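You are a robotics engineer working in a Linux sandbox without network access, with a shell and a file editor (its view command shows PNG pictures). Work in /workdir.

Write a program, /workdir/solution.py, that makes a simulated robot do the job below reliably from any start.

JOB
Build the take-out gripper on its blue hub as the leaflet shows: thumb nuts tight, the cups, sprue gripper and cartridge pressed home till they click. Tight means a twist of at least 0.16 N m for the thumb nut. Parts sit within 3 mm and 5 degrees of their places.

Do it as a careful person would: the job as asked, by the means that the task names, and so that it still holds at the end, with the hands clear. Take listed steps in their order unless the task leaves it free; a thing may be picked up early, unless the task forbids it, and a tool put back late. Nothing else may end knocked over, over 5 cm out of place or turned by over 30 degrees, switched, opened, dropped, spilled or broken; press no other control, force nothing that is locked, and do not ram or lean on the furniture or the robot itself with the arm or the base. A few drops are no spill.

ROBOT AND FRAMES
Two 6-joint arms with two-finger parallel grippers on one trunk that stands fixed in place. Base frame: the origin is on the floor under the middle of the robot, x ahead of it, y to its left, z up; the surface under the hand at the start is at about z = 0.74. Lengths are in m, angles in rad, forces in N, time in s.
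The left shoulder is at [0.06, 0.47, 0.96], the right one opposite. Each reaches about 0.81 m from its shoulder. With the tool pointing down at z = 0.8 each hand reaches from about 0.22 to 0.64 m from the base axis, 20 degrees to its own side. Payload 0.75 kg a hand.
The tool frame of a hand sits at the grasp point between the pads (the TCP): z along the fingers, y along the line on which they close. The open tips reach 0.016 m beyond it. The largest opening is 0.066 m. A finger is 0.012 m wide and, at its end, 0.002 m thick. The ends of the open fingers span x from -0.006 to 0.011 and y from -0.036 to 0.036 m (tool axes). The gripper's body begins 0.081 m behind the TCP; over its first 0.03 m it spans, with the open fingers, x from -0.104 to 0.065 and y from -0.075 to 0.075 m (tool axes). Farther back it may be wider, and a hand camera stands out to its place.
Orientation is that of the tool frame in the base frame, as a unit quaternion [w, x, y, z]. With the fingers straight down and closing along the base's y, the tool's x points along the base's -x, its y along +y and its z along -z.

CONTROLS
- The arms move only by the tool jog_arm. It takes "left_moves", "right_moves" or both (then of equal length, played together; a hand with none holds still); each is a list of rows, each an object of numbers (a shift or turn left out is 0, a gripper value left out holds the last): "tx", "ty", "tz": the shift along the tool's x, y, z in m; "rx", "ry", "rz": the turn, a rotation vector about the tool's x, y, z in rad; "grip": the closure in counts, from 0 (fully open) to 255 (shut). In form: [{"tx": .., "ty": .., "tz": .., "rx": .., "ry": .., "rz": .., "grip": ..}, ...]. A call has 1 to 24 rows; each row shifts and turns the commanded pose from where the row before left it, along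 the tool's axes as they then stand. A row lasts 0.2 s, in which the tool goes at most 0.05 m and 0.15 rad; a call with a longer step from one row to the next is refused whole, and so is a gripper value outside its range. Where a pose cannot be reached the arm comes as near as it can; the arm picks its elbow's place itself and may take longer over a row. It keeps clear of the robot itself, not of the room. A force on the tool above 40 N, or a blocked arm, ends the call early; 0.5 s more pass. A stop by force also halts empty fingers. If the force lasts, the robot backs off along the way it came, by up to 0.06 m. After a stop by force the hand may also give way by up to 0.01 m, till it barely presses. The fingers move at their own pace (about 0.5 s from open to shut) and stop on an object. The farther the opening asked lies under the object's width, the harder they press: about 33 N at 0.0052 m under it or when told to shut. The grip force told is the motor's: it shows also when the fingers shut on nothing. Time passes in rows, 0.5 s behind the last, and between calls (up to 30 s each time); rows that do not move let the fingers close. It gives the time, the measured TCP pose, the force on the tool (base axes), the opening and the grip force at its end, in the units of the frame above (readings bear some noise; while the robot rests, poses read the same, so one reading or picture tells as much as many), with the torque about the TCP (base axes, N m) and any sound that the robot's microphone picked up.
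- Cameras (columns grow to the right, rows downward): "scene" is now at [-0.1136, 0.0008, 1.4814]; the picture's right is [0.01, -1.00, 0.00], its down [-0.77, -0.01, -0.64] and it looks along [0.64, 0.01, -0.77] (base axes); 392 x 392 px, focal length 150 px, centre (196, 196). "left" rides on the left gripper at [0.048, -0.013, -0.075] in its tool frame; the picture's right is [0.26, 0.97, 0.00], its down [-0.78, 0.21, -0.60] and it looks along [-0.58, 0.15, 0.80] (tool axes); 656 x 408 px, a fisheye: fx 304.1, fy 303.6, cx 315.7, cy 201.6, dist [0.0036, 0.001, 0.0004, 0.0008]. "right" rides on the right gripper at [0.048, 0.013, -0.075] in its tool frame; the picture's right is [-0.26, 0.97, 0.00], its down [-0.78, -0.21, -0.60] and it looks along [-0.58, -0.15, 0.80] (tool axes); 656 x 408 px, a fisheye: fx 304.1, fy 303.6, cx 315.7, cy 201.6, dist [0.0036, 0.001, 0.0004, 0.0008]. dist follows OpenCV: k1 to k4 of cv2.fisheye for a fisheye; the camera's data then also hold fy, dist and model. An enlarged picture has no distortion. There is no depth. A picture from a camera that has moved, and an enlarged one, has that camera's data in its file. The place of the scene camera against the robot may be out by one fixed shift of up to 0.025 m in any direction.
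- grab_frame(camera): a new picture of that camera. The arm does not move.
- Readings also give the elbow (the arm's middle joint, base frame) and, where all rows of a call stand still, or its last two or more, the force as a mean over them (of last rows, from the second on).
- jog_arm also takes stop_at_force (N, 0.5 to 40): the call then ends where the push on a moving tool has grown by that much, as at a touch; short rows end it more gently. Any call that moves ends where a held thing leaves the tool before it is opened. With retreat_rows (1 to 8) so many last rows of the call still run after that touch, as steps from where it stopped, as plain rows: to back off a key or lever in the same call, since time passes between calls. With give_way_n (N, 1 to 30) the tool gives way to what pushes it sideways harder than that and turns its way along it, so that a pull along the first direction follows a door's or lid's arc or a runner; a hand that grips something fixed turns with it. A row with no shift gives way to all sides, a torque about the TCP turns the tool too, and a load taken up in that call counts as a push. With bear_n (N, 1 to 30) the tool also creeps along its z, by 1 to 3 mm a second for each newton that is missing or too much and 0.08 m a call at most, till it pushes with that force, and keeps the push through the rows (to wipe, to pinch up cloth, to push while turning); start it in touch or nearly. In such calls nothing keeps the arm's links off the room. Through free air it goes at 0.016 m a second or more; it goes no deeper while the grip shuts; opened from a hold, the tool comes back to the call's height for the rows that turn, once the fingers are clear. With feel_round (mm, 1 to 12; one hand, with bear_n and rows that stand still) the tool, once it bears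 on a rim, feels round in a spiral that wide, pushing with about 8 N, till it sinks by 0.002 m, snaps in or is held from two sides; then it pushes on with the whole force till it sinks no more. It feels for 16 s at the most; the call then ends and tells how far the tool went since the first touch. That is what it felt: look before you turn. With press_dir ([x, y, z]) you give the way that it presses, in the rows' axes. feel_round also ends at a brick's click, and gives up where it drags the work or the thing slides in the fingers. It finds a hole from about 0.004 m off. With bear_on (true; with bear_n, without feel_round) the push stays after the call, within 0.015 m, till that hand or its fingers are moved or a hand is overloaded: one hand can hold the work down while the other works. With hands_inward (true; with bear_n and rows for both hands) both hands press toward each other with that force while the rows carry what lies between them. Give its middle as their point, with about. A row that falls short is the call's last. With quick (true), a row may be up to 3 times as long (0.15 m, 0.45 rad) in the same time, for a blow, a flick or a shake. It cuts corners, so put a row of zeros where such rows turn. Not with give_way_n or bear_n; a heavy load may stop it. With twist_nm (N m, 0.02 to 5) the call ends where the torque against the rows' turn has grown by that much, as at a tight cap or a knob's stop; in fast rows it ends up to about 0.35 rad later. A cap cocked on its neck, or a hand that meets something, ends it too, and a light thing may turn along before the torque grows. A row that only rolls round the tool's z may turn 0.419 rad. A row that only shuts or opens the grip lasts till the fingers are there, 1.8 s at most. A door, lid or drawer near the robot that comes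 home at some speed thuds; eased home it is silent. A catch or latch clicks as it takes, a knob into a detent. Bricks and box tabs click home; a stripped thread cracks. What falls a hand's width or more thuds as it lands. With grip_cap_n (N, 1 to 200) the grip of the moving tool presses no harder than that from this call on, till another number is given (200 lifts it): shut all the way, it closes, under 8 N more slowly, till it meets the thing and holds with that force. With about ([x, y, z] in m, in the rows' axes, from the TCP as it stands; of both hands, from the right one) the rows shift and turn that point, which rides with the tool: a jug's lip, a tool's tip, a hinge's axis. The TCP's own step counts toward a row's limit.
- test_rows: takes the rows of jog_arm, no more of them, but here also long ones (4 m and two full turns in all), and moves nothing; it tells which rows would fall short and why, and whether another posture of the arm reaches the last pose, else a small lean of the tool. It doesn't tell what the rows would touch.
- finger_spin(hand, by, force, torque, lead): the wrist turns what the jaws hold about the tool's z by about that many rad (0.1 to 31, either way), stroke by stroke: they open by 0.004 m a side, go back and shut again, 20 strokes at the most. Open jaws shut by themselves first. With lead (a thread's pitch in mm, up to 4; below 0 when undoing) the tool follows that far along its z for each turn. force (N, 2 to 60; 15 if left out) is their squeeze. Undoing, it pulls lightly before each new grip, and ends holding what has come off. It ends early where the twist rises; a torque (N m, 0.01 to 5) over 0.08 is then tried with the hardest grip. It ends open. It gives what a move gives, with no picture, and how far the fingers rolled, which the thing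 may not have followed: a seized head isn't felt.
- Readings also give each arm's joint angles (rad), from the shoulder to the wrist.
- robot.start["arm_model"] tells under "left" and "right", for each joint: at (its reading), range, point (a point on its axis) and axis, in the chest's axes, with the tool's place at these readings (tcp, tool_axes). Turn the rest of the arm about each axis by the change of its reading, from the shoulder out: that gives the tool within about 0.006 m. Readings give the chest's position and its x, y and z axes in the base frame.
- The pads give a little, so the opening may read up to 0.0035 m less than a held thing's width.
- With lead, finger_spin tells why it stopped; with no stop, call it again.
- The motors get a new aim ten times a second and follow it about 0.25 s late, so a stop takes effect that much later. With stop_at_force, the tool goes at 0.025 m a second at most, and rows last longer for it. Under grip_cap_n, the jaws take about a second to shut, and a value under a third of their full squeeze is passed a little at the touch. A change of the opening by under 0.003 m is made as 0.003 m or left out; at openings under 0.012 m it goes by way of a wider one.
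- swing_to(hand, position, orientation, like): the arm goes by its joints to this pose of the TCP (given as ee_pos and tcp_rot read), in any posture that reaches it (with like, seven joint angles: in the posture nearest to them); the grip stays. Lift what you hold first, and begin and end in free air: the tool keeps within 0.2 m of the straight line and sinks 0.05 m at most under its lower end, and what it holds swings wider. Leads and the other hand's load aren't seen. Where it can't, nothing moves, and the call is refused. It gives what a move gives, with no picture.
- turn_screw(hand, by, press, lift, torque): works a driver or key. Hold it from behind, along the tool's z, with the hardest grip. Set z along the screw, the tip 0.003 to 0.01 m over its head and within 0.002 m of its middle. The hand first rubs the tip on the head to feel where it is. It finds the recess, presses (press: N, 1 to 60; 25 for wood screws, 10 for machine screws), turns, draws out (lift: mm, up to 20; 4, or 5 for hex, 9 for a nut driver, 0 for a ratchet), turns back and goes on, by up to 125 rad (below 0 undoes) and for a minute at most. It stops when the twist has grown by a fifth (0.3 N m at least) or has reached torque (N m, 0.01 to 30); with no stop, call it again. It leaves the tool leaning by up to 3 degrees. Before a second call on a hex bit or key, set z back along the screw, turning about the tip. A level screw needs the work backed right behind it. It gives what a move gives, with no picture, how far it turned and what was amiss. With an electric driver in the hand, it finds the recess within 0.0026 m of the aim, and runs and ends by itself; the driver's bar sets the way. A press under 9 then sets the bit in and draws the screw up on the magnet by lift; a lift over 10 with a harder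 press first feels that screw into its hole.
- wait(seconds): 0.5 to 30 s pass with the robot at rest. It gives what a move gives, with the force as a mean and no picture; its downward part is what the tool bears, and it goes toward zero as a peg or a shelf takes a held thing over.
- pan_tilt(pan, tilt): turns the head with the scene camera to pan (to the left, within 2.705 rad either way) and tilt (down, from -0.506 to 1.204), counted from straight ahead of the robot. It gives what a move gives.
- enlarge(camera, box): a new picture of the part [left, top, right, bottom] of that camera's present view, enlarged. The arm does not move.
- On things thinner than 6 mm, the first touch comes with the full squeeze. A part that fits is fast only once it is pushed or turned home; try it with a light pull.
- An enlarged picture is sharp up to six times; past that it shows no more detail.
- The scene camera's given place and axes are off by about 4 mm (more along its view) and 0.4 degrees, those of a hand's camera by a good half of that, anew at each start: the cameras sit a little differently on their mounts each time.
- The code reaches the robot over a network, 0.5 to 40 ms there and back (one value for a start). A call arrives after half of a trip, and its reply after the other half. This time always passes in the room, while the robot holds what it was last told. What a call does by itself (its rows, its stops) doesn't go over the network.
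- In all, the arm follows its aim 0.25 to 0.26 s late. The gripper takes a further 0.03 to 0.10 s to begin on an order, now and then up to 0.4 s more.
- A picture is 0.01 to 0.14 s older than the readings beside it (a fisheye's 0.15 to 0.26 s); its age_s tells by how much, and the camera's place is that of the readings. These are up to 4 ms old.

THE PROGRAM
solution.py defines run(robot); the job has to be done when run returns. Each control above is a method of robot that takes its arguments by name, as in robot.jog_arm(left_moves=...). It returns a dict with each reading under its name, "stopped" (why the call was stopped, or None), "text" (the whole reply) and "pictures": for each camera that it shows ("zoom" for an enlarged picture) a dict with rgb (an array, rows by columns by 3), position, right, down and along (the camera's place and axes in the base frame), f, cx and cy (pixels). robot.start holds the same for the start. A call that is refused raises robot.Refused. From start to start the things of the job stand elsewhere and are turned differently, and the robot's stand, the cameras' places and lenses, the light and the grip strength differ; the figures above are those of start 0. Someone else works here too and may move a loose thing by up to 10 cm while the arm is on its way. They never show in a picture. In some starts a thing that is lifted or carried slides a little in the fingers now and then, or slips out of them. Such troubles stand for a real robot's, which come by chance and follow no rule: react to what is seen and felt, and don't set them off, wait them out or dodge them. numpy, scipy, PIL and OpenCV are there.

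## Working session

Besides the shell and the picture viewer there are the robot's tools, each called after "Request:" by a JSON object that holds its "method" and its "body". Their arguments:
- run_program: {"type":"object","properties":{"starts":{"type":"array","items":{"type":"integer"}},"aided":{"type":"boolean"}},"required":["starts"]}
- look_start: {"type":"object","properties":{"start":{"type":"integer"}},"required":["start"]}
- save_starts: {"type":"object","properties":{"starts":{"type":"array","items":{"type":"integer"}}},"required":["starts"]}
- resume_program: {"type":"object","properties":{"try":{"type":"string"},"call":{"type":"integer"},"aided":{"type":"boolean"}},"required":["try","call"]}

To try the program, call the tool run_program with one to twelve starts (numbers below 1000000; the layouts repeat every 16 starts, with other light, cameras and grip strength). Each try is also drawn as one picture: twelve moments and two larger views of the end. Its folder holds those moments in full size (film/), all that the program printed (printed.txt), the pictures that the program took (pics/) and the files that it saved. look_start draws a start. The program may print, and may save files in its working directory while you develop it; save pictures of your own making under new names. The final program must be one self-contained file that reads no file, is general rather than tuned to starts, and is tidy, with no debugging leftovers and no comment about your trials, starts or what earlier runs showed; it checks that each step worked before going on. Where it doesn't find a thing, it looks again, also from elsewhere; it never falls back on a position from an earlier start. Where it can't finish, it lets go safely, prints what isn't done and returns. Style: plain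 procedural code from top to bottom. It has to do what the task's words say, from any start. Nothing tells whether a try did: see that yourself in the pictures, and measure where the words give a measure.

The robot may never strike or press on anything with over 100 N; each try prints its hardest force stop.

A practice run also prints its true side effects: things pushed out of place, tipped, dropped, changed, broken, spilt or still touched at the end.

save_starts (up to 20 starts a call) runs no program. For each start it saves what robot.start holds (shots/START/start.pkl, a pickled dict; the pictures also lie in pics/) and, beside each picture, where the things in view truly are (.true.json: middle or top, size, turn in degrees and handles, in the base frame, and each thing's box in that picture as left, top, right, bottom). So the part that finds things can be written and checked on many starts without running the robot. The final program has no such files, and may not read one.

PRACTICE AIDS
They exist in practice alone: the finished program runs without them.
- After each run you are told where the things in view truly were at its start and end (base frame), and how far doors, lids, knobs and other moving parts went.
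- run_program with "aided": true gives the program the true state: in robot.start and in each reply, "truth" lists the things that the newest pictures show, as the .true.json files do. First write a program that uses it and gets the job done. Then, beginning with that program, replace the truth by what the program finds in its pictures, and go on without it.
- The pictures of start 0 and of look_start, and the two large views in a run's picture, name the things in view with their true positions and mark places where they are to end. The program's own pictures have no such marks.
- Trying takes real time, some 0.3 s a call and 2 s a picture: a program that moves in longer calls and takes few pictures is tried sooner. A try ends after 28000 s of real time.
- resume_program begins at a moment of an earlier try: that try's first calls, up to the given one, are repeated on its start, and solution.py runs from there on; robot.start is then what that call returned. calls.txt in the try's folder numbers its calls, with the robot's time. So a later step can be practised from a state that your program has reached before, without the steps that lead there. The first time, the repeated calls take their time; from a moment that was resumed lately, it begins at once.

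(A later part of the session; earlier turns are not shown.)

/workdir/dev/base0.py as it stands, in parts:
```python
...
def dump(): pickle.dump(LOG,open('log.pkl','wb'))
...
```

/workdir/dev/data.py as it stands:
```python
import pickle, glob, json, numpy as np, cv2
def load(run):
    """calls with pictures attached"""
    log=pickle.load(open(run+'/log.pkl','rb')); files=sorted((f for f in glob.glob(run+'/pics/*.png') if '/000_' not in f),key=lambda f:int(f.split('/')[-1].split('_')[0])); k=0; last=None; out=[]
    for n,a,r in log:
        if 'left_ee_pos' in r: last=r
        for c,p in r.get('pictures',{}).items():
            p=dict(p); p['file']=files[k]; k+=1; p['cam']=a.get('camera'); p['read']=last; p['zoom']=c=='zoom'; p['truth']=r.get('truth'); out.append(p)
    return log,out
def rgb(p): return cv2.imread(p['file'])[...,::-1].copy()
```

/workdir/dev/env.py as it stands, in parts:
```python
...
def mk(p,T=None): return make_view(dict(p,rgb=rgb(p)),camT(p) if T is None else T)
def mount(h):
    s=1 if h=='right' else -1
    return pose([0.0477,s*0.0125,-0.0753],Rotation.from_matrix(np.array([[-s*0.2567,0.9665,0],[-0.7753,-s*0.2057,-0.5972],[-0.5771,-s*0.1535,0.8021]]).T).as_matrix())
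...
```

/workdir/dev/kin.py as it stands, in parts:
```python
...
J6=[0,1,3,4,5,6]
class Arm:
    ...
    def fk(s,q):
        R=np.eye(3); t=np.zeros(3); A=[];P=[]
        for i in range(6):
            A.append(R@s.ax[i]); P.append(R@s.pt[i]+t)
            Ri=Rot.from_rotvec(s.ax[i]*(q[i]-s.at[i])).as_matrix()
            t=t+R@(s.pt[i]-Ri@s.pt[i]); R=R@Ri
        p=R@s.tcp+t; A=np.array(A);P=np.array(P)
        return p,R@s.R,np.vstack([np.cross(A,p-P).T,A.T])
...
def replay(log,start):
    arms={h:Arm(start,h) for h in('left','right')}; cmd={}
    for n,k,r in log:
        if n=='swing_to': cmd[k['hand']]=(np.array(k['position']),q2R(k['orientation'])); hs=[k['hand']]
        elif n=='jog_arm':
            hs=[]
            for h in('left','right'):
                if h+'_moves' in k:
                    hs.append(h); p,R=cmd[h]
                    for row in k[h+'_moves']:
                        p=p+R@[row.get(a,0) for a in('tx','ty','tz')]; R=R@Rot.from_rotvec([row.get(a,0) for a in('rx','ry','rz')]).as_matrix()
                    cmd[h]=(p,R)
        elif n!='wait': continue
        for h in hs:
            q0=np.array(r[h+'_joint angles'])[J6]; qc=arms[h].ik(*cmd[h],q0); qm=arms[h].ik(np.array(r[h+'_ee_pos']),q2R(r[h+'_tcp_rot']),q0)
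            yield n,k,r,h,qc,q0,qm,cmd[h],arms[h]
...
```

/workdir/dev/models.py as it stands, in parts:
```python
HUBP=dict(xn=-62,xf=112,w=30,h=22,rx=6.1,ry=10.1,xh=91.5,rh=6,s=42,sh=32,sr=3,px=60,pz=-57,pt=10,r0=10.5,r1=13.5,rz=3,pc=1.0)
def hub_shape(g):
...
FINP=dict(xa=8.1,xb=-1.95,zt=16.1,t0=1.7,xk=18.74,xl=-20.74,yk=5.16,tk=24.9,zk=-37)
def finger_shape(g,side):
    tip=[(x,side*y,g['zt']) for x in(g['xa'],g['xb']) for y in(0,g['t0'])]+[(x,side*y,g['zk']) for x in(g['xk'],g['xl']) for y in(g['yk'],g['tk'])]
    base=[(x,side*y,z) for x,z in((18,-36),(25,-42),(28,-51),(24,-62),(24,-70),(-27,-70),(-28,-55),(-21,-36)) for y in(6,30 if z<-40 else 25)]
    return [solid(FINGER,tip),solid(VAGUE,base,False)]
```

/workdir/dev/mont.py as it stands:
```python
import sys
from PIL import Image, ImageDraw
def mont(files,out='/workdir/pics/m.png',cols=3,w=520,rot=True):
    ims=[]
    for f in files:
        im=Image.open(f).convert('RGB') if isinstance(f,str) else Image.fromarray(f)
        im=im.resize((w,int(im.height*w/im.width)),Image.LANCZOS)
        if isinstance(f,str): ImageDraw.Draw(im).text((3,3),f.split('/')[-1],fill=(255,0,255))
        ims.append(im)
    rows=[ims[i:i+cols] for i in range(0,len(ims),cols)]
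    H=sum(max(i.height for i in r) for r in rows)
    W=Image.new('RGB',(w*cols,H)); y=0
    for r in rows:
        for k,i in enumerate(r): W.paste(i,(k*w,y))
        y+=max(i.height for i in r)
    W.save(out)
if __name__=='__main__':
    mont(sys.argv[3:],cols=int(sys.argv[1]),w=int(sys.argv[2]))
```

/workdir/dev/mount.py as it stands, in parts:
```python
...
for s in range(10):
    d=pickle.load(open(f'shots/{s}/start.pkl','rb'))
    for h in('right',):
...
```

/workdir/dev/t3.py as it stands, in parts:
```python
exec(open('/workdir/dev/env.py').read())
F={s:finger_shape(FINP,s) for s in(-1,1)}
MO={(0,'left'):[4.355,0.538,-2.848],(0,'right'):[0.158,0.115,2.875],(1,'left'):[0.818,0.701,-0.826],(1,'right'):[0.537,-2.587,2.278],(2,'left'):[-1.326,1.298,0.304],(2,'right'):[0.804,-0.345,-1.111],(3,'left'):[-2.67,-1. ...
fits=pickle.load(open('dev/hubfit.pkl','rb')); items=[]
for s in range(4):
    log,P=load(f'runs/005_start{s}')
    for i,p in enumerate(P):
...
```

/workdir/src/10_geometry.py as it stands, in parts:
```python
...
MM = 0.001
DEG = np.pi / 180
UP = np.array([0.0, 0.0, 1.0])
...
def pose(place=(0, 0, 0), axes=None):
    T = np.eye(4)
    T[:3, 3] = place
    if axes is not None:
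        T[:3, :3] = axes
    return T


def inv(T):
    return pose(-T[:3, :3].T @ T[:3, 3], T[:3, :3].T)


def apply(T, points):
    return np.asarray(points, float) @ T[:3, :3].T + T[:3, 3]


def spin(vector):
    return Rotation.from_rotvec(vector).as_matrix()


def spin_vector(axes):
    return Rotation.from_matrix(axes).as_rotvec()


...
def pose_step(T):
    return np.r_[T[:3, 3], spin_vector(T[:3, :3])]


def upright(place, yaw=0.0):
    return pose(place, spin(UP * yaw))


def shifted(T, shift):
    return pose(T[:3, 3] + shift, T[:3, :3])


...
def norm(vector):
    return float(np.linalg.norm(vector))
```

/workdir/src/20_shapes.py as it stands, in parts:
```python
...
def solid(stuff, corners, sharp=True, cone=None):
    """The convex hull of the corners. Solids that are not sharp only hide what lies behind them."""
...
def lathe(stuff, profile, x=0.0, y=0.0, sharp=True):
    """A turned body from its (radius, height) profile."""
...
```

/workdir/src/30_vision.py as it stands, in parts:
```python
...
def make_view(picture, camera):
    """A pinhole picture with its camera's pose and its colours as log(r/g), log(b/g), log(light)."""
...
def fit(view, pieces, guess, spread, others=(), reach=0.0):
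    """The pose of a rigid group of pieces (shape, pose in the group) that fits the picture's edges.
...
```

View /workdir/pics/m.png

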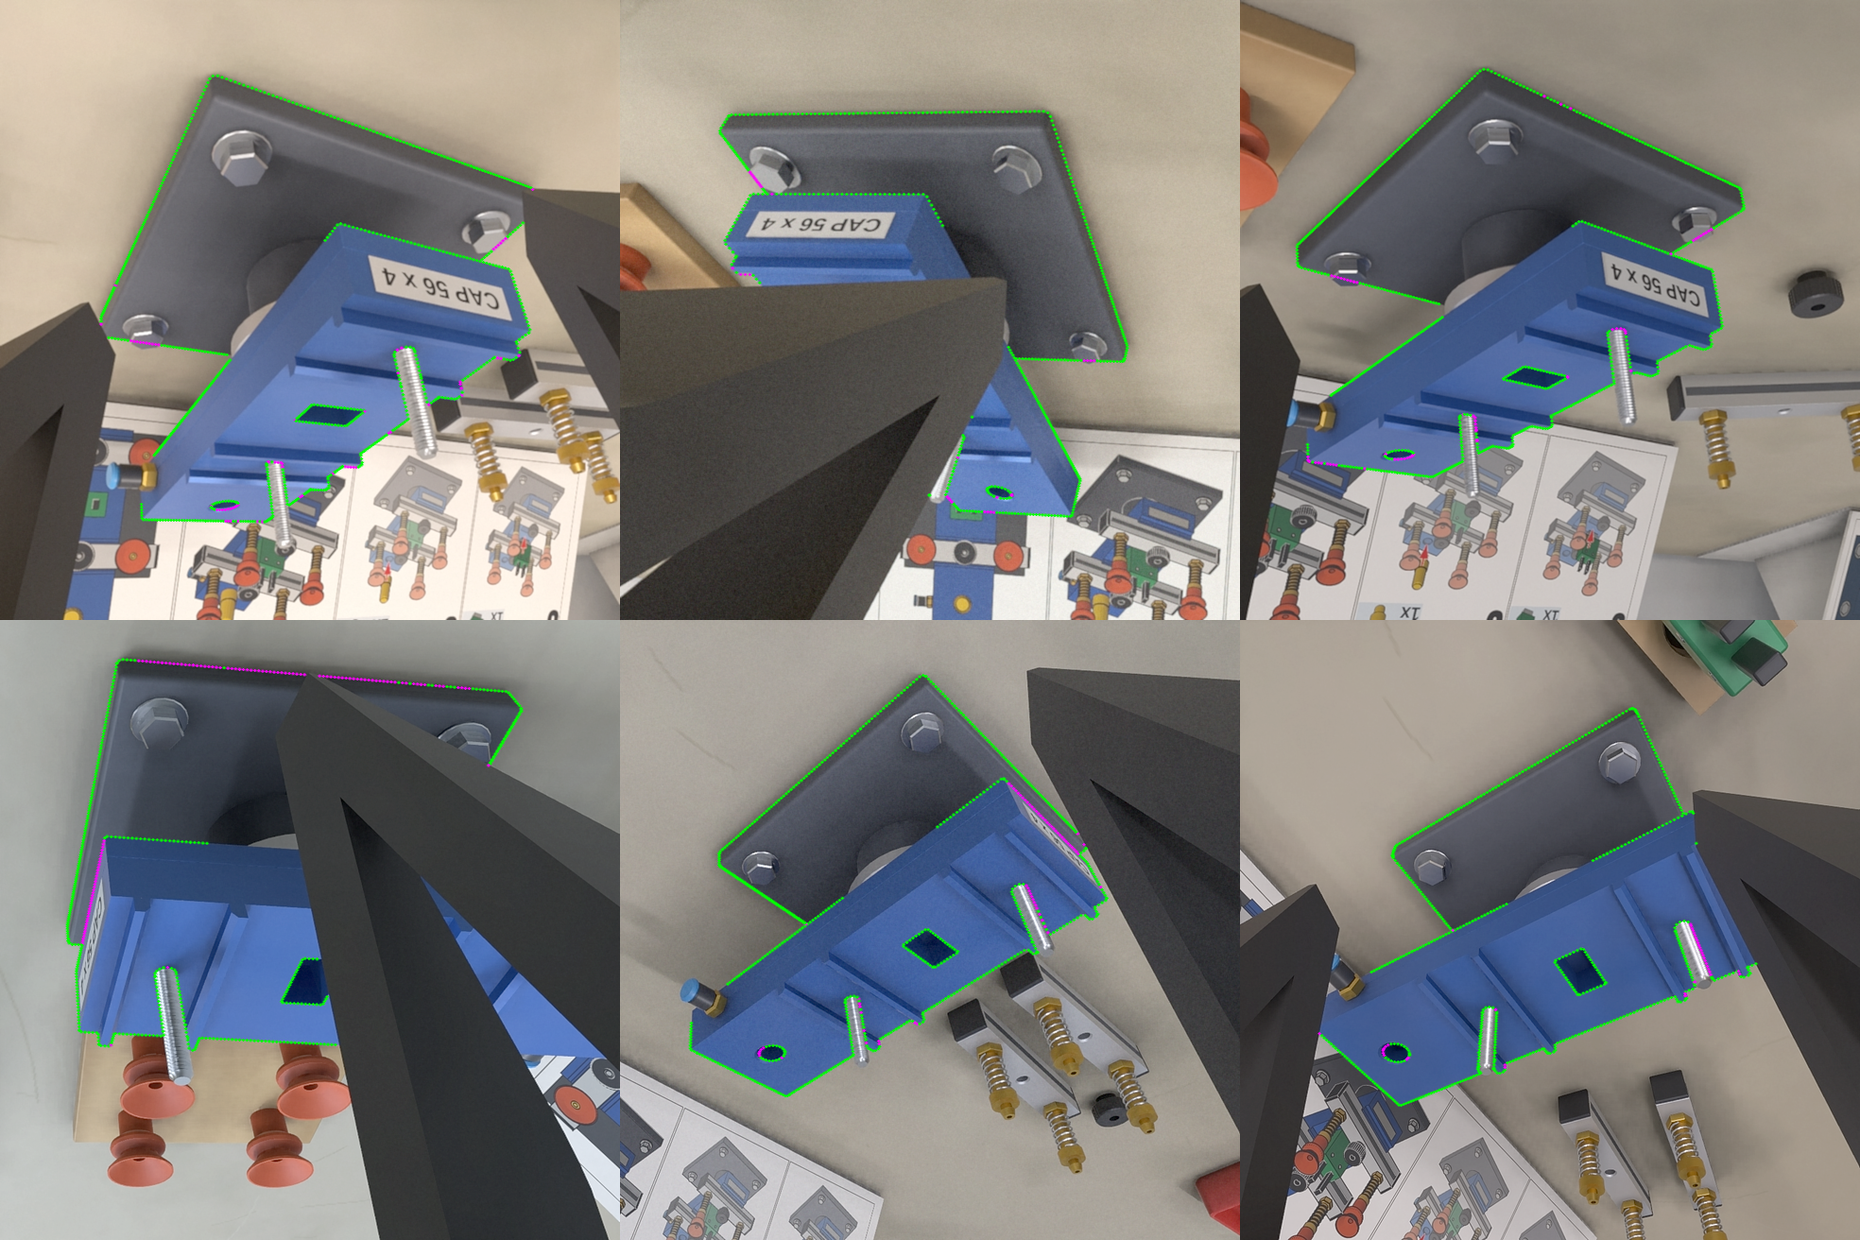

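```bash
cd /workdir; sed -i 's/^HUBP=.*/HUBP=dict(xn=-62,xf=112,w=30,h=21.7,rx=6.2,ry=10.2,xh=90.9,rh=5.85,s=42,sh=31.7,sr=2.93,px=59.75,pz=-56.1,pt=9.1,r0=10.9,r1=14.3,rz=4.3,pc=1.0)/' dev/models.py
cat > dev/t4.py <<'EOF'
exec(open('/workdir/dev/env.py').read())
from kin import Arm,J6,replay
F={s:finger_shape(FINP,s) for s in(-1,1)}; HUB=hub_shape(HUBP)
MO={(0,'left'):[4.355,0.538,-2.848],(0,'right'):[0.158,0.115,2.875],(1,'left'):[0.818,0.701,-0.826],(1,'right'):[0.537,-2.587,2.278],(2,'left'):[-1.326,1.298,0.304],(2,'right'):[0.804,-0.345,-1.111],(3,'left'):[-2.67,-1.086,1.246],(3,'right'):[-2.685,-1.328,-1.149]}
fits=pickle.load(open('dev/hubfit.pkl','rb')); D=[]
for s in range(4):
    log,P=load(f'runs/005_start{s}'); start=pickle.load(open(f'shots/{s}/start.pkl','rb'))
    lag=[(qm-qc) for n,k,r,h,qc,q0,qm,c,a in replay(log,start) if n=='wait']
    for i,p in enumerate(P):
        if p['cam']=='scene' or fits[s,i][1]<0.5: continue
        h=p['cam']; v=mk(p); off=pose(np.array(MO[s,h])*MM); tool=v['T']@inv(mount(h))
        T,q,C=fit(v,[(HUB,np.eye(4))],fits[s,i][0],[0.01]*3+[0.04]*3,[(F[k],tool@off@pose([0,k*0.033,0])) for k in(-1,1)])
        D.append(dict(s=s,h=h,read=tool,seen=inv(T)@tool@off,C=C,q=np.array(p['read'][h+'_joint angles'])[J6],share=q,lag=lag[i-3],r=p['read']))
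pickle.dump(D,open('dev/kindata.pkl','wb')); print(np.round([d['share'] for d in D],2))
EOF
python3 dev/t4.py
cat > dev/t5.py <<'EOF'
exec(open('/workdir/dev/env.py').read())
from kin import Arm,J6
D=pickle.load(open('dev/kindata.pkl','rb'))
def axes(a,q):
    R=np.eye(3); t=np.zeros(3); A=[];P=[]
    for i in range(6):
        A.append(R@a.ax[i]); P.append(R@a.pt[i]+t); Ri=spin(a.ax[i]*(q[i]-a.at[i])); t=t+R@(a.pt[i]-Ri@a.pt[i]); R=R@Ri
    return np.array(A),np.array(P),R@a.tcp+t,R@a.R
def grav(a,q):
    A,P,p,R=axes(a,q)
    ms=[(1,0.79,P[1]+0.68*(P[2]-P[1])),(2,0.32,P[2]+0.35*(P[4]-P[2])),(3,0.41,P[2]+0.84*(P[4]-P[2])),(4,0.115,P[4]+0.22*(p-P[4])),(5,0.65,P[4]+0.6*(p-P[4])-0.012*R[:,0])]
    return np.array([sum(A[j]@np.cross(c-P[j],[0,0,-9.81*m]) for k,m,c in ms if k>=j) for j in range(6)])
if __name__=='__main__':
  for s in range(4):
    start=pickle.load(open(f'shots/{s}/start.pkl','rb'))
    for h in('right','left'):
        a=Arm(start,h); d=[x for x in D if x['s']==s and x['h']==h]; H=upright([0.513,-0.063,0.806])
        for name in ('off','off+flex','off+flex+lag'):
            A=[];b=[]
            for x in d:
                T=H@x['seen']; e=np.r_[T[:3,3]-x['read'][:3,3],spin_vector(T[:3,:3]@x['read'][:3,:3].T)]; J=a.fk(x['q'])[2]; tau=grav(a,x['q'])
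                hub=np.zeros((6,4)); hub[:3,:3]=-np.eye(3); hub[:3,3]=-np.cross(UP,T[:3,3]-H[:3,3]); hub[5,3]=-1
                mr=np.zeros((6,3)); mr[3:]=x['read'][:3,:3]
                cols=[hub,J,mr]
                if 'flex' in name: cols.append((J*tau)[:,1:5])
                if 'lag' in name: cols.append(J*np.clip((x['lag']-[0,.025,.011,0,0,0])/[.005,.015,.01,.005,.005,.008],-1,1))
                W=np.array([1000]*3+[300]*3)[:,None]; A.append(np.hstack(cols)*W); b.append(e*W[:,0])
            A=np.vstack(A); b=np.concatenate(b); pr=np.zeros(A.shape[1]); pr[:]=5; pr[10:13]=100
            v=np.linalg.solve(A.T@A+np.diag(pr**2),A.T@b); r=(b-A@v).reshape(-1,6)
            print(s,h,name.ljust(12),'rms mm',np.round(r[:,:3].std(0),2),'deg',np.round(r[:,3:].std(0)/300/DEG,2),'hub',np.round(v[:4]*1000,1),'dq',np.round(v[4:10]*1000).astype(int),'m',np.round(v[10:13]*1000).astype(int),np.round(v[13:]*1000,1))
EOF
python3 dev/t5.py
```

```text
[0.91 0.9  0.94 0.9  0.89 0.94 0.92 0.88 0.88 0.95 0.89 0.95 0.94 0.94 0.9  0.92 0.93 0.94 0.93 0.81 0.94 0.94 0.92 0.89 0.87 0.91 0.9  0.93 0.93 0.91 0.88 0.94 0.96
 0.88 0.93 0.94 0.87 0.95 0.94 0.94 0.94 0.84 0.93 0.92 0.84 0.92 0.89 0.97 0.96 0.92 0.98 0.99 0.98 0.91 0.84 0.95 0.97 0.95 0.96 0.88 0.95 0.95 0.97 0.91 0.93 0.9
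 0.9  0.84 0.96 0.86 0.86 0.86 0.77 0.95 0.86 0.85 0.89 0.8  0.78 0.77 0.85 0.8  0.92 0.85 0.87 0.9  0.87 0.92 0.92 0.85 0.96 0.92 0.9  0.96 0.92 0.95 0.93 0.94 0.97
 0.88 0.98 0.91 0.91 0.91 0.94 0.9  0.91 0.91 0.95 0.94 0.9  0.95 0.93 0.93 0.93 0.96 0.88 0.96 0.89 0.92 0.96 0.95 0.94 0.94 0.96 0.9  0.9  0.9  0.89 0.97 0.94 0.83
 0.8  0.96 0.87 0.91 0.93 0.84 0.98 0.85 0.8  0.84 0.88 0.82 0.89 0.95 0.94 0.76 0.83 0.84 0.97 0.98 0.85 0.77 0.82 0.88 0.93 0.9  0.82 0.94 0.93 0.93 0.96 0.89 0.9
 0.93 0.96 0.93 0.91 0.91 0.93 0.93 0.95]
0 right off          rms mm [0.25 0.29 0.59] deg [0.09 0.06 0.04] hub [ 12.9 -16.7   0.3 -37.5] dq [-46  -5   3  32  22 -21] m [-2  3  0] []
0 right off+flex     rms mm [0.22 0.3  0.58] deg [0.09 0.05 0.04] hub [ 14.8 -18.8   0.1 -42.1] dq [-51  -4   7  32  22 -21] m [-2  3  0] [-0.  -1.3  0.7  2.5]
0 right off+flex+lag rms mm [0.23 0.3  0.59] deg [0.09 0.05 0.04] hub [ 13.2 -16.9   0.1 -37.9] dq [-47  -5   8  32  22 -21] m [-3  3  0] [ 0.  -1.4  0.3  2.7 -0.1  0.4 -0.1  0.1 -0.2 -0.1]
0 left off          rms mm [0.25 0.23 0.27] deg [0.08 0.05 0.04] hub [ 3.6 -3.3  0.2 -1.3] dq [ -3  -1   2  14 -14 -12] m [-6 -7  0] []
0 left off+flex     rms mm [0.24 0.21 0.28] deg [0.08 0.05 0.04] hub [ 3.9 -2.8 -0.1 -0.5] dq [ -4   0  -1  14 -14 -12] m [-6 -8  0] [-0.1  1.2  1.6  0.3]
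0 left off+flex+lag rms mm [0.25 0.22 0.26] deg [0.08 0.05 0.04] hub [ 5.8 -1.   0.   3. ] dq [ -8   0  -2  14 -14 -12] m [-6 -7  0] [-0.1  1.6  2.  -0.3 -0.2 -0.3 -0.3 -0.4  0.1 -0.3]
1 right off          rms mm [0.2  0.18 0.37] deg [0.04 0.06 0.03] hub [ 13.9 -12.9  -0.6 -23. ] dq [-15   3   1 -27 -17 -24] m [-5  3  0] []
1 right off+flex     rms mm [0.2  0.18 0.36] deg [0.04 0.06 0.02] hub [ 12.3 -11.   -0.6 -19. ] dq [-10   2   1 -27 -18 -24] m [-5  3  0] [ 0.  -0.3 -0.6  1.8]
1 right off+flex+lag rms mm [0.2  0.19 0.35] deg [0.04 0.06 0.02] hub [ 11.6 -10.2  -0.6 -17.3] dq [ -9   3   1 -27 -18 -24] m [-5  3  0] [ 0.1 -0.2 -0.7  2.3  0.   0.1 -0.2 -0.2 -0.3 -0.3]
1 left off          rms mm [0.28 0.2  0.32] deg [0.03 0.03 0.04] hub [ 9.5 -2.6  0.5 -2.6] dq [  9   1   0 -24 -42  32] m [1 2 0] []
1 left off+flex     rms mm [0.22 0.23 0.31] deg [0.03 0.03 0.04] hub [  3.   -8.3  -0.  -14.7] dq [ 22   3   5 -24 -43  33] m [1 1 0] [-0.  -1.3  3.4  2.5]
1 left off+flex+lag rms mm [0.2  0.2  0.28] deg [0.03 0.03 0.03] hub [ -1.3 -11.7  -0.2 -22.6] dq [ 30   3   7 -24 -43  33] m [2 0 0] [-0.2 -1.6  5.1  4.3 -0.   0.   0.9  0.   0.1  0.2]
2 right off          rms mm [0.26 0.37 0.46] deg [0.1  0.05 0.05] hub [-0.2  3.   0.5 11.7] dq [  5  -3   1  16 -11  10] m [-4  3  0] []
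2 right off+flex     rms mm [0.26 0.35 0.46] deg [0.1  0.05 0.05] hub [-0.1  2.7  0.4 11.3] dq [  4  -3  -2  16 -11  10] m [-4  2  0] [-0.1  1.1  0.9 -1.6]
2 right off+flex+lag rms mm [0.26 0.32 0.48] deg [0.1  0.04 0.05] hub [ 0.   2.3  0.5 10.5] dq [  4  -4  -2  16 -11  10] m [-4  2  0] [ 0.   1.1  2.7 -2.8 -0.4  0.2 -0.3 -1.1 -0.4 -0.9]
2 left off          rms mm [0.26 0.27 0.42] deg [0.1  0.05 0.05] hub [-25.1 -16.2  -0.4 -32.1] dq [ 31   2   4   4  45 -53] m [0 2 0] []
2 left off+flex     rms mm [0.24 0.25 0.43] deg [0.09 0.05 0.05] hub [-22.4 -13.8  -0.7 -26.9] dq [ 26   4   0   4  44 -53] m [0 1 0] [-0.2  1.6  1.6 -1.4]
2 left off+flex+lag rms mm [0.23 0.29 0.36] deg [0.08 0.05 0.05] hub [-18.5 -10.7  -0.4 -19.8] dq [ 19   3   0   4  45 -53] m [0 2 0] [-0.1  1.2 -0.3  1.1 -0.2  0.1 -0.3  1.  -1.4  0.8]
3 right off          rms mm [0.22 0.3  0.4 ] deg [0.07 0.08 0.09] hub [ 18.4 -18.3   1.4 -31.5] dq [-21  -5   2 -37 -18   6] m [-3  0  0] []
3 right off+flex     rms mm [0.21 0.33 0.4 ] deg [0.06 0.08 0.09] hub [ 14.8 -14.8   1.5 -23.2] dq [-12  -7   5 -36 -18   6] m [-3 -1  0] [ 0.2 -0.4  2.8  1.2]
3 right off+flex+lag rms mm [0.21 0.32 0.41] deg [0.06 0.08 0.08] hub [ 14.6 -14.6   1.5 -22.9] dq [-12  -7   6 -36 -18   6] m [-3 -1  0] [ 0.3 -0.6  2.1  2.2  0.   0.  -0.   0.6 -0.5  0.2]
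3 left off          rms mm [0.25 0.29 0.28] deg [0.07 0.04 0.05] hub [-28.4 -22.4   0.8 -43.6] dq [39  1 -7 16 47  7] m [ 2 -1  0] []
3 left off+flex     rms mm [0.25 0.27 0.3 ] deg [0.07 0.04 0.05] hub [-27.6 -21.4   0.8 -41.6] dq [37  0 -9 16 46  7] m [ 2 -1  0] [0.1 0.9 0.9 1.5]
3 left off+flex+lag rms mm [0.25 0.26 0.27] deg [0.07 0.04 0.04] hub [-32.2 -25.3   0.8 -50.4] dq [46  0 -3 16 46  7] m [ 2 -1  0] [ 0.  -0.6  0.3  1.7  0.2  0.3  0.7  0.4  1.   0.6]
```

```bash
cd /workdir
cat > dev/t6.py <<'EOF'
exec(open('/workdir/dev/t5.py').read().split("if __name__")[0])
from kin import replay
for s in range(4):
    start=pickle.load(open(f'shots/{s}/start.pkl','rb')); log=pickle.load(open(f'runs/005_start{s}/log.pkl','rb'))
    for hh in('right','left'):
        prev=None; X=[]
        for n,k,r,h,qc,q0,qm,c,a in replay(log,start):
            if h!=hh: continue
            if n=='swing_to': first=qm; continue
            if prev is not None: X.append((qm-qc,np.sign(qc-prev)*(np.abs(qc-prev)>0.05),grav(a,q0),first-qm))
            prev=qc
        lag,sg,tau,cr=(np.array(v) for v in zip(*X)); out=''
        for j in range(6):
            m=sg[:,j]!=0; A=np.c_[tau[m,j],-sg[m,j]] if j not in(1,2) else np.c_[tau[m,j],-sg[m,j],-sg[m,j]*np.abs(tau[m,j]-0*tau[m,j].mean())]
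            v=np.linalg.solve(A.T@A+1e-2*np.eye(A.shape[1]),A.T@lag[m,j]); out+=' | %s %.1f'%(np.round(v*1000,1),1000*(lag[m,j]-A@v).std())
        print(s,hh[0],out); 
        if hh=='right': print('   tau',tau.min(0),tau.max(0),'creep',np.abs(cr).mean(0)*1000)
EOF
python3 dev/t6.py
```

```text
0 r  | [0.  4.1] 1.5 | [2.8 6.1 0.7] 1.0 | [ 2.7 21.4 -4.1] 2.4 | [11.7  2. ] 3.2 | [4.2 0.1] 3.3 | [0.4 5.2] 3.5
   tau [ 0.      2.4301  3.11   -0.3987 -0.0373 -0.0021] [0.     9.0639 3.8373 0.3407 0.5309 0.0017] creep [0.5661 1.3323 2.4656 2.7954 1.8956 2.6761]
0 l  | [0.  5.2] 1.4 | [2.8 0.1 1.7] 1.9 | [ 2.9 -8.1  4.3] 4.3 | [8.5 4.4] 3.6 | [5.3 1. ] 4.2 | [-1.9  9.7] 3.7
1 r  | [0.  3.2] 1.4 | [2.9 0.3 1.7] 1.7 | [2.7 1.6 1.5] 2.8 | [6.5 1.9] 4.9 | [10.2  2.5] 3.1 | [-2.6  6.5] 5.0
   tau [ 0.      3.8401  2.9501 -0.3905  0.0621 -0.0025] [0.     9.011  3.7767 0.3348 0.4081 0.0021] creep [0.6465 1.3293 2.1647 2.1573 1.7346 1.9008]
1 l  | [0.  2.9] 1.6 | [2.9 0.7 1.6] 1.7 | [2.1 0.3 1.8] 3.2 | [15.2  1. ] 3.3 | [9.8 2.5] 3.8 | [1.3 5.4] 3.2
2 r  | [0.  4.7] 1.6 | [2.8 0.8 1.6] 1.4 | [  2.5 -18.5   7.5] 2.5 | [10.3  2. ] 3.1 | [10.9  2.6] 3.7 | [-1.   6.4] 4.5
   tau [ 0.      4.0402  2.9995 -0.396   0.0301 -0.0023] [0.     8.3308 3.7834 0.3312 0.4919 0.0023] creep [0.753  1.12   2.2846 2.6435 1.6895 2.826 ]
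2 l  | [0.  4.6] 1.5 | [2.9 1.7 1.5] 1.0 | [2.3 0.4 1.9] 2.7 | [11.7  3.4] 3.4 | [7.7 1.8] 2.8 | [1.  5.9] 4.5
3 r  | [0.  4.6] 1.5 | [2.7 4.1 1.1] 1.6 | [ 2.9 11.3 -1. ] 2.8 | [8.1 2.2] 5.2 | [3.2 2.5] 2.9 | [0.3 4. ] 4.7
   tau [ 0.      3.1774  2.8133 -0.3565  0.0599 -0.002 ] [0.     8.6555 3.7571 0.3487 0.5564 0.0021] creep [0.6248 1.7401 3.4694 3.6658 3.4007 4.2408]
3 l  | [0.  2.7] 1.8 | [2.8 3.1 1.2] 1.7 | [ 2.6 -5.3  3.5] 2.8 | [16.4 -1.3] 5.7 | [3.3 2.7] 3.6 | [-2.3  2.7] 6.4
```

```bash
cd /workdir; python3 - <<'EOF'
s=open('src/10_geometry.py').read()
s=s.replace("    return Rotation.from_rotvec(vector).as_matrix()","    return cv2.Rodrigues(np.asarray(vector, float))[0]")
open('src/10_geometry.py','w').write(s)
EOF
cat > src/25_parts.py <<'EOF'

def hub_shape():
    """Origin on the table under the square socket, x along the beam toward the round socket."""
    plate = [(i * (59.75 - a), j * (59.75 - b), z) for i in (-1, 1) for j in (-1, 1)
             for a, b, z in ((1, 1, 9.9), (0, 1, 8.9), (1, 0, 8.9), (0, 1, 0.8), (1, 0, 0.8))]
    shape = [solid(SLATE, plate)] + lathe(VAGUE, [(20, 10), (20, 32), (31, 32), (31, 44)], sharp=False)
    shape += box(BLUE, (-62, 112), (-30, 30), (44.3, 66)) + box(VAGUE, (83, 99), (-53, -30), (47, 63), False)
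    shape += box(NAVY, (-6.2, 6.2), (-10.2, 10.2), (65, 66.02)) + lathe(NAVY, [(5.85, 65), (5.85, 66.02)], 90.9)
    for x in (-42, 42):
        shape += lathe(STEEL, [(2.93, 66), (2.93, 96.7), (2.1, 97.7)], x)
        for side in (-1, 1):
            shape += box(BLUE, (x + side * 10.9, x + side * 14.3), (-30, 30), (66, 70.3))
    return shape


def finger_shape(side):
    """In the tool frame, with the jaws shut."""
    tip = [(x, side * y, 16.1) for x in (8.1, -1.95) for y in (0, 1.7)]
    tip += [(x, side * y, -37) for x in (18.74, -20.74) for y in (5.16, 24.9)]
    root = [(x, side * y, z) for x, z in ((18, -36), (25, -42), (28, -51), (24, -62), (24, -70), (-27, -70), (-28, -55), (-21.5, -36))
            for y in (5, 30 if z < -40 else 25)]
    return [solid(FINGER, tip), solid(VAGUE, root, False)]


HUB = hub_shape()
FINGERS = {side: finger_shape(side) for side in (-1, 1)}

EOF
cat > src/40_arm.py <<'EOF'

# ---------------------------------------------------------------- the arms
# The world frame is the hub's. Each arm learns how its readings map into it from its own looks at the hub.

JOINTS = [0, 1, 3, 4, 5, 6]
GIVE = np.array([11.0, 2.8, 2.7, 10.0, 8.0, 100.0]) * 1e-3        # rad per N m
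STICK = np.array([4.0, 1.0, 1.0, 2.5, 2.5, 6.0]) * 1e-3           # rad of friction without load
LOAD_STICK = np.array([0.0, 0.55, 0.65, 0.0, 0.0, 0.0])           # friction as a share of the load
LINKS = [(1, 0.79, 1, 2, 0.68), (2, 0.32, 2, 4, 0.35), (3, 0.41, 2, 4, 0.84), (4, 0.77, 4, 6, 0.54)]
WRIST = 0.2
REACH = 0.595
OPEN = 0.066
PINCH = pose([3 * MM, 0, 14 * MM])                                # between the fingertips, in the tool frame
MAP_SPREAD = np.array([0.03, 0.03, 0.02, 0.08, 0.008, 0.008, 0.04, 0.04, 0.04, 0.005, 0.005, 0.005])


class Trouble(Exception):
    """A step did not work."""


def quaternion_axes(q):
    return Rotation.from_quat([q[1], q[2], q[3], q[0]]).as_matrix()


def camera_pose(picture):
    axes = np.array([picture["right"], picture["down"], picture["along"]]).T
    return pose(picture["position"], Rotation.from_matrix(axes).as_matrix())


def make_arm(robot, hand):
    start, model = robot.start, robot.start["arm_model"][hand]
    chest = pose(start["chest position"], np.array(start["chest axes"]).T)
    axes = np.array(model["axis"])[JOINTS] @ chest[:3, :3].T
    tool = chest @ pose(model["tcp"], Rotation.from_matrix(np.array(model["tool_axes"]).T).as_matrix())
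    arm = {"robot": robot, "hand": hand, "at": np.array(model["at"])[JOINTS], "range": np.array(model["range"])[JOINTS],
           "points": apply(chest, np.array(model["point"])[JOINTS]), "axes": axes / np.linalg.norm(axes, axis=1)[:, None],
           "tool": tool, "lens": start["pictures"][hand], "mount": inv(tool) @ camera_pose(start["pictures"][hand]),
           "base": np.eye(4), "map": np.zeros(12), "trim": np.eye(4), "sightings": [], "aim": None,
           "way": np.zeros(6), "bias": np.zeros((3, 6)), "held": None, "sounds": []}
    note(arm, start)
    return arm


def forward(arm, q):
    """The tool's pose as the readings give it, its Jacobian, and the torques of the arm's weight."""
    R, shift = np.eye(3), np.zeros(3)
    axes, points = np.empty((6, 3)), np.empty((7, 3))
    for j in range(6):
        axes[j], points[j] = R @ arm["axes"][j], R @ arm["points"][j] + shift
        R = R @ spin(arm["axes"][j] * (q[j] - arm["at"][j]))
        shift = points[j] - R @ arm["points"][j]
    T = pose(shift, R) @ arm["tool"]
    points[6] = T[:3, 3]
    weight = np.zeros(6)
    for last, mass, a, b, share in LINKS:
        lever = (points[a] + share * (points[b] - points[a]) - points[:last + 1])
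        weight[:last + 1] += 9.81 * mass * (axes[:last + 1, 1] * lever[:, 0] - axes[:last + 1, 0] * lever[:, 1])
    return T, np.r_[np.cross(axes, points[6] - points[:6]).T, axes.T], weight


def inverse(arm, T, q):
    """Joint angles near q that give the pose T, and how far they miss it."""
    q = np.array(q, float)
    for _ in range(40):
        now, J, _ = forward(arm, q)
        error = np.r_[T[:3, 3] - now[:3, 3], spin_vector(T[:3, :3] @ now[:3, :3].T)]
        if np.abs(error).max() < 2e-6:
            break
        step = np.linalg.solve(J.T @ J + 1e-6 * np.eye(6), J.T @ error)
        q += step * min(1, 0.3 / np.abs(step).max())
        q[2] = max(q[2], 0.25)
    return q, np.abs(error).max()


def note(arm, reply):
    hand = arm["hand"]
    read = pose(reply[hand + "_ee_pos"], quaternion_axes(reply[hand + "_tcp_rot"]))
    arm["q"] = inverse(arm, read, np.array(reply[hand + "_joint angles"])[JOINTS])[0]
    arm["width"], arm["squeeze"] = reply[hand + "_gripper_width"], reply[hand + "_finger_force"]
    arm["force"], arm["torque"] = np.array(reply[hand + "_force"]), np.array(reply[hand + "_ft_torque"])
    arm["sounds"] += [line for line in reply["text"].splitlines() if "sound" in line]


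def mapping(arm, values):
    """The base in the world, the joints' true offsets, and the hand's twist on the wrist."""
    return upright(values[:3], values[3]) @ arm["base"], np.r_[0, values[4:9]], pose(axes=spin(values[9:]))


def tool_pose(arm, q=None):
    """Where the tool truly is, in the world."""
    base, offsets, twist = mapping(arm, arm["map"])
    return base @ forward(arm, (arm["q"] if q is None else q) + offsets)[0] @ twist @ arm["trim"]


def shoulder(arm):
    return apply(mapping(arm, arm["map"])[0], arm["points"][1])


def joints_for(arm, T, q):
    """The joint readings, near q, at which the tool truly is at T; None if it can't get there."""
    base, offsets, twist = mapping(arm, arm["map"])
    if norm(T[:3, 3] - WRIST * T[:3, 2] - shoulder(arm)) > REACH + 0.008:
        return None
    q, miss = inverse(arm, inv(base) @ T @ inv(twist @ arm["trim"]), q + offsets)
    q = q - offsets
    return q if miss < 1e-4 and np.all((q > arm["range"][:, 0] + 0.05) & (q < arm["range"][:, 1] - 0.05)) else None


def learn(arm, seen, covariance):
    """Take in a look at the hub that showed the tool at the pose seen."""
    covariance = covariance + np.diag([0.4 * MM] * 3 + [0.1 * DEG] * 3) ** 2
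    arm["sightings"].append((arm["q"].copy(), seen, np.linalg.cholesky(np.linalg.inv(covariance)).T))

    def misfit(values):
        base, offsets, twist = mapping(arm, values)
        errors = [scale @ pose_step(inv(T) @ base @ forward(arm, q + offsets)[0] @ twist) for q, T, scale in arm["sightings"]]
        return np.concatenate(errors + [values / MAP_SPREAD])

    for _ in range(3):
        error = misfit(arm["map"])
        J = np.array([(misfit(arm["map"] + step) - error) / 1e-6 for step in 1e-6 * np.eye(12)]).T
        arm["map"] = arm["map"] - np.linalg.lstsq(J, error, rcond=None)[0]


def lag(arm, q, way, force=(0, 0, 0)):
    """How far each joint rests from its aim after a move in the given way, with the tool pushing by force."""
    _, J, weight = forward(arm, q)
    load = GIVE * (weight - J[:3].T @ np.asarray(force, float))
    return load - way * (STICK + LOAD_STICK * np.abs(load)) + arm["bias"][way.astype(int), np.arange(6)]


def counts(width):
    return int(round(np.clip(255 * (1 - width / OPEN), 0, 255)))


def send(arm, aims, rests=1, **options):
    """Take the commanded pose through the aims (joint angles). Returns why it was stopped, or None."""
    rows, last = [], arm["aim"]
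    for aim in aims:
        T = forward(arm, aim)[0]
        step = pose_step(inv(last) @ T)
        parts = int(max(norm(step[:3]) / 0.048, norm(step[3:]) / 0.145)) + 1
        for k in range(parts):
            shift = spin(step[3:] * k / parts).T @ step[:3]
            rows.append(dict(zip(("tx", "ty", "tz", "rx", "ry", "rz"), (np.r_[shift, step[3:]] / parts).tolist())))
        last = T
    rows += [{"tz": 0.0}] * rests
    for first in range(0, len(rows), 24):
        reply = arm["robot"].jog_arm(**{arm["hand"] + "_moves": rows[first:first + 24]}, **options)
        note(arm, reply)
        if reply["stopped"]:
            arm["aim"] = forward(arm, arm["q"] - lag(arm, arm["q"], np.zeros(6)))[0]
            return reply["stopped"]
    arm["aim"] = last
    return None


def swing(arm, q):
    """Go by the joints; this also sets the commanded pose beyond doubt."""
    arm["way"] = np.sign(q - arm["q"])
    aim = forward(arm, q - lag(arm, q, arm["way"]))[0]
    x, y, z, w = Rotation.from_matrix(aim[:3, :3]).as_quat().tolist()
    like = np.insert(q, 2, 0.0).tolist()
    note(arm, arm["robot"].swing_to(hand=arm["hand"], position=aim[:3, 3].tolist(), orientation=[w, x, y, z], like=like))
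    arm["aim"] = aim


def between(A, B, stride, turn):
    """Poses on the straight way from A to B, without A."""
    shift, rotation = B[:3, 3] - A[:3, 3], spin_vector(A[:3, :3].T @ B[:3, :3])
    count = int(max(norm(shift) / stride, norm(rotation) / turn)) + 1
    return [pose(A[:3, 3] + shift * k / count, A[:3, :3] @ spin(rotation * k / count)) for k in range(1, count + 1)]


def move(arm, *stops, speed=0.12, free=True, force=(0, 0, 0), **options):
    """Take the tool straight through the stops, with the joints' sag and friction allowed for."""
    q, last, aims = arm["q"], tool_pose(arm), []
    way = arm["way"]
    for stop in stops:
        for T in between(last, stop, speed * 0.2, 0.13):
            after = joints_for(arm, T, q)
            if after is None:
                raise Trouble("the %s hand cannot reach its next pose" % arm["hand"])
            way = np.where(np.abs(after - q) > 3e-4, np.sign(after - q), way)
            q = after
            aims.append(q - lag(arm, q, way, force))
        last = stop
    before, arm["way"] = arm["q"], way
    stopped = send(arm, aims, **options)
    if free and not stopped:
        gain = np.where(np.abs(arm["q"] - before) < 0.3 * np.abs(q - before), 1.5, 0.8)
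        index = way.astype(int), np.arange(6)
        arm["bias"][index] = np.clip(arm["bias"][index] + gain * (arm["q"] - q), -0.012, 0.012)
    return stopped


def settle(arm, T, within=0.3 * MM, point=PINCH):
    """Bring the tool to T in free air, correcting till the given point of it is within that distance."""
    for _ in range(7):
        miss = norm(((tool_pose(arm) - T) @ point)[:3, 3])
        if miss < within:
            break
        move(arm, T, speed=0.06)
    return miss


def set_jaws(arm, width, **options):
    rows = [{"grip": counts(width)}] + [{"tz": 0.0}] * 2
    note(arm, arm["robot"].jog_arm(**{arm["hand"] + "_moves": rows}, **options))


def hand_pose(place, heading, tilt):
    """The tool with its fingertips at place, leaning by tilt so that it points toward heading, jaws level."""
    axes = spin(UP * heading) @ spin([0, -tilt, 0]) @ np.diag([-1.0, 1.0, -1.0])
    return pose(place, axes) @ inv(PINCH)


# ---------------------------------------------------------------- the hand cameras

def fingers(arm, tool):
    return [(FINGERS[side], tool @ pose([0, side * arm["width"] / 2, 0])) for side in (-1, 1)]


def corners(things):
    return np.concatenate([apply(T, solid["corners"]) for shape, T in things for solid in shape])


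def fisheye_pixels(arm, camera, points):
    local = apply(inv(camera), points)
    radius = np.maximum(np.hypot(local[:, 0], local[:, 1]), 1e-9)
    lens = arm["lens"]
    return [lens["cx"], lens["cy"]] + lens["f"] * (np.arctan2(radius, local[:, 2]) / radius)[:, None] * local[:, :2]


def look(arm, points, margin=25):
    """An enlarged picture from the hand's camera that takes in the points."""
    camera = tool_pose(arm) @ arm["mount"]
    pixels = fisheye_pixels(arm, camera, points)
    height, width = arm["lens"]["rgb"].shape[:2]
    low = np.clip(pixels.min(0) - margin, [width / 2 - 220, 0], [width / 2 + 110, height - 110])
    high = np.clip(pixels.max(0) + margin, low + 110, [width / 2 + 220, height])
    reply = arm["robot"].enlarge(camera=arm["hand"], box=[int(v) for v in (*low, *high)])
    return make_view(reply["pictures"]["zoom"], camera)


def calibrate_camera(arm):
    """Find how the camera truly sits on the hand, from where it sees the open fingers."""
    tool = tool_pose(arm)
    view = look(arm, apply(tool, [(x, y, z) for x, z in ((0.008, 0.016), (-0.012, -0.012)) for y in (-0.036, 0.036)]))
    seen, share, _ = fit(view, fingers(arm, np.eye(4)), tool, [2.5 * MM] * 3 + [0.15 * DEG] * 3, reach=7 * MM)
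    seen, share, _ = fit(view, fingers(arm, np.eye(4)), seen, [2.5 * MM] * 3 + [0.15 * DEG] * 3)
    if share > 0.7:
        arm["mount"] = inv(seen) @ view["T"]
    return share > 0.7


def hub_sighting(arm, view, pieces, others, spread, reach):
    """Where the view says that the tool is, going by the hub; the share of edges found; the covariance."""
    tool = view["T"] @ inv(arm["mount"])
    hub, share, covariance = fit(view, pieces, np.eye(4), spread, fingers(arm, tool) + others, reach)
    seen = inv(hub) @ tool
    R, (x, y, z) = seen[:3, :3].T, seen[:3, 3]
    carry = np.block([[R, R @ np.array([[0, z, -y], [-z, 0, x], [y, -x, 0]])], [np.zeros((3, 3)), R]])
    return seen, share, carry @ covariance @ carry.T

EOF
cat > dev/rec.py <<'EOF'

import pickle
np.set_printoptions(precision=2,suppress=True,linewidth=170)
LOG=[]; NOTES=[]
class Rec:
    def __init__(s,robot): s._r=robot; s.start=robot.start; s.Refused=robot.Refused; s.truth=robot.start.get('truth')
    def __getattr__(s,n):
        def f(**k):
            r=getattr(s._r,n)(**k)
            if r.get('truth'): s.truth=r['truth']
            LOG.append((n,k,{a:(b if a!='pictures' else {c:{x:y for x,y in p.items() if x!='rgb'} for c,p in b.items()}) for a,b in r.items()}))
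            if r['stopped']: print('   [%d] %s stopped: %s'%(len(LOG),n,r['stopped']))
            return r
        return f
_look=look
def look(arm,*a,**k):
    v=_look(arm,*a,**k); LOG[-1][2]['pictures']['zoom'].update(T=v['T'],mount=arm['mount'].copy(),width=arm['width'],call=len(LOG),held=arm['held'] and arm['held']['pose'].copy()); v['call']=len(LOG); return v
def dump(): pickle.dump(LOG,open('log.pkl','wb'))
def mmdeg(T): return np.round(pose_step(T)*[1000,1000,1000,57.3,57.3,57.3],2)
EOF
cat > dev/setup.py <<'EOF'
def setup(robot,hands=('left','right')):
    A={h:make_arm(robot,h) for h in('left','right')}
    for h,a in A.items():
        a['base']=inv(upright([0.513,-0.063,0.74])); s=1 if h=='left' else -1
        a['home']=hand_pose([-0.25,0.063+s*0.33,0.26],0,0)
        swing(a,joints_for(a,a['home'],a['q']))
        print(h,'mount ok',calibrate_camera(a),a['mount'][:3,3]*1000)
    for h in hands:
        a=A[h]; s=1 if h=='left' else -1
        for place,head,tilt in (([(-0.07,0.08,0.15),-45,10],[(-0.12,0.0,0.17),-5,25],[(0.0,0.10,0.16),-85,35],[(-0.14,0.10,0.13),-35,30]) if s>0 else ([(-0.05,-0.05,0.16),45,10],[(-0.10,-0.01,0.17),0,20],[(0.02,-0.07,0.15),90,30],[(-0.06,-0.07,0.14),40,35])):
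            move(a,hand_pose(place,head*DEG,tilt*DEG),speed=0.2,rests=3)
            v=look(a,corners([(HUB,np.eye(4))]))
            seen,q,C=hub_sighting(a,v,[(HUB,np.eye(4))],[],[0.01]*3+[0.04]*3,0.03 if len(a['sightings'])<2 else 0.008)
            e=mmdeg(inv(tool_pose(a))@seen)
            if q>0.6: learn(a,seen,C)
            print(h,'%.2f'%q,e,mmdeg(inv(tool_pose(a))@seen))
        print(a['map']*1000)
        move(a,shifted(tool_pose(a),[-0.03,0,0.04]),a['home'],speed=0.2)
    return A
def truth_of(robot,name):
    return [(np.array(t['centre'])-[0.513,-0.063,0.74],t['yaw']*DEG,t) for t in robot.start['truth'] if t['name']==name]
EOF
cat > dev/mk.sh <<'EOF'
#!/bin/bash
cd /workdir; cat $(ls src/[1-5]*.py) dev/rec.py dev/setup.py $1 > solution.py; cat >> solution.py <<'EOT'

def run(robot):
    try: main(Rec(robot))
    finally: dump()
EOT
python3 -c "import solution"
EOF
chmod +x dev/mk.sh
cat > dev/e1.py <<'EOF'
def main(robot):
    A=setup(robot); a=A['right']; rng=np.random.default_rng(0)
    T0=hand_pose([0.042,0,0.14],40*DEG,25*DEG)
    move(a,shifted(T0,[0,0,0.03]),T0)
    for k in range(8):
        T=shifted(T0,rng.normal(0,1.2*MM,3)) if k<6 else shifted(T0,[0,0,-0.01*(k-5)]); n=len(LOG); errs=[]
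        for i in range(5):
            move(a,T,speed=0.05); errs.append((tool_pose(a)-T)[:3,3]*1000)
        print('settle',*[np.round(e,1) for e in errs])
    print(a['bias']*1000)
    set_jaws(a,0)
    T0=hand_pose([-0.12,0.03,0.02],52*DEG,25*DEG)
    move(a,shifted(tool_pose(a),[0,0,0.04]),shifted(T0,[0,0,0.13]),T0); settle(a,T0)
    for z in (0.012,0.008,0.006,0.004,0.002,0.0):
        T=shifted(T0,[0,0,z-0.02]); move(a,T,speed=0.03,free=False); print('z',z,(tool_pose(a)-T)[:3,3]*1000,a['force'])
    T=tool_pose(a); q=a['q']
    for F in (3,6,9,12,15,20,25,30,35,20,10,0):
        st=send(a,[q-lag(a,q,a['way'],[0,0,-F])],rests=2); qc=inverse(a,a['aim'],q)[0]
        print('F',F,mmdeg(inv(T)@tool_pose(a)),a['force'],a['torque'],'lag',np.round((a['q']-qc)*1000),'JF',forward(a,q)[1][:3].T@a['force'],st)
        if st: break
    print(forward(a,q)[1:],q)
    move(a,shifted(T0,[0,0,0.05]))
EOF
dev/mk.sh dev/e1.py
```

```text
(no output)
```

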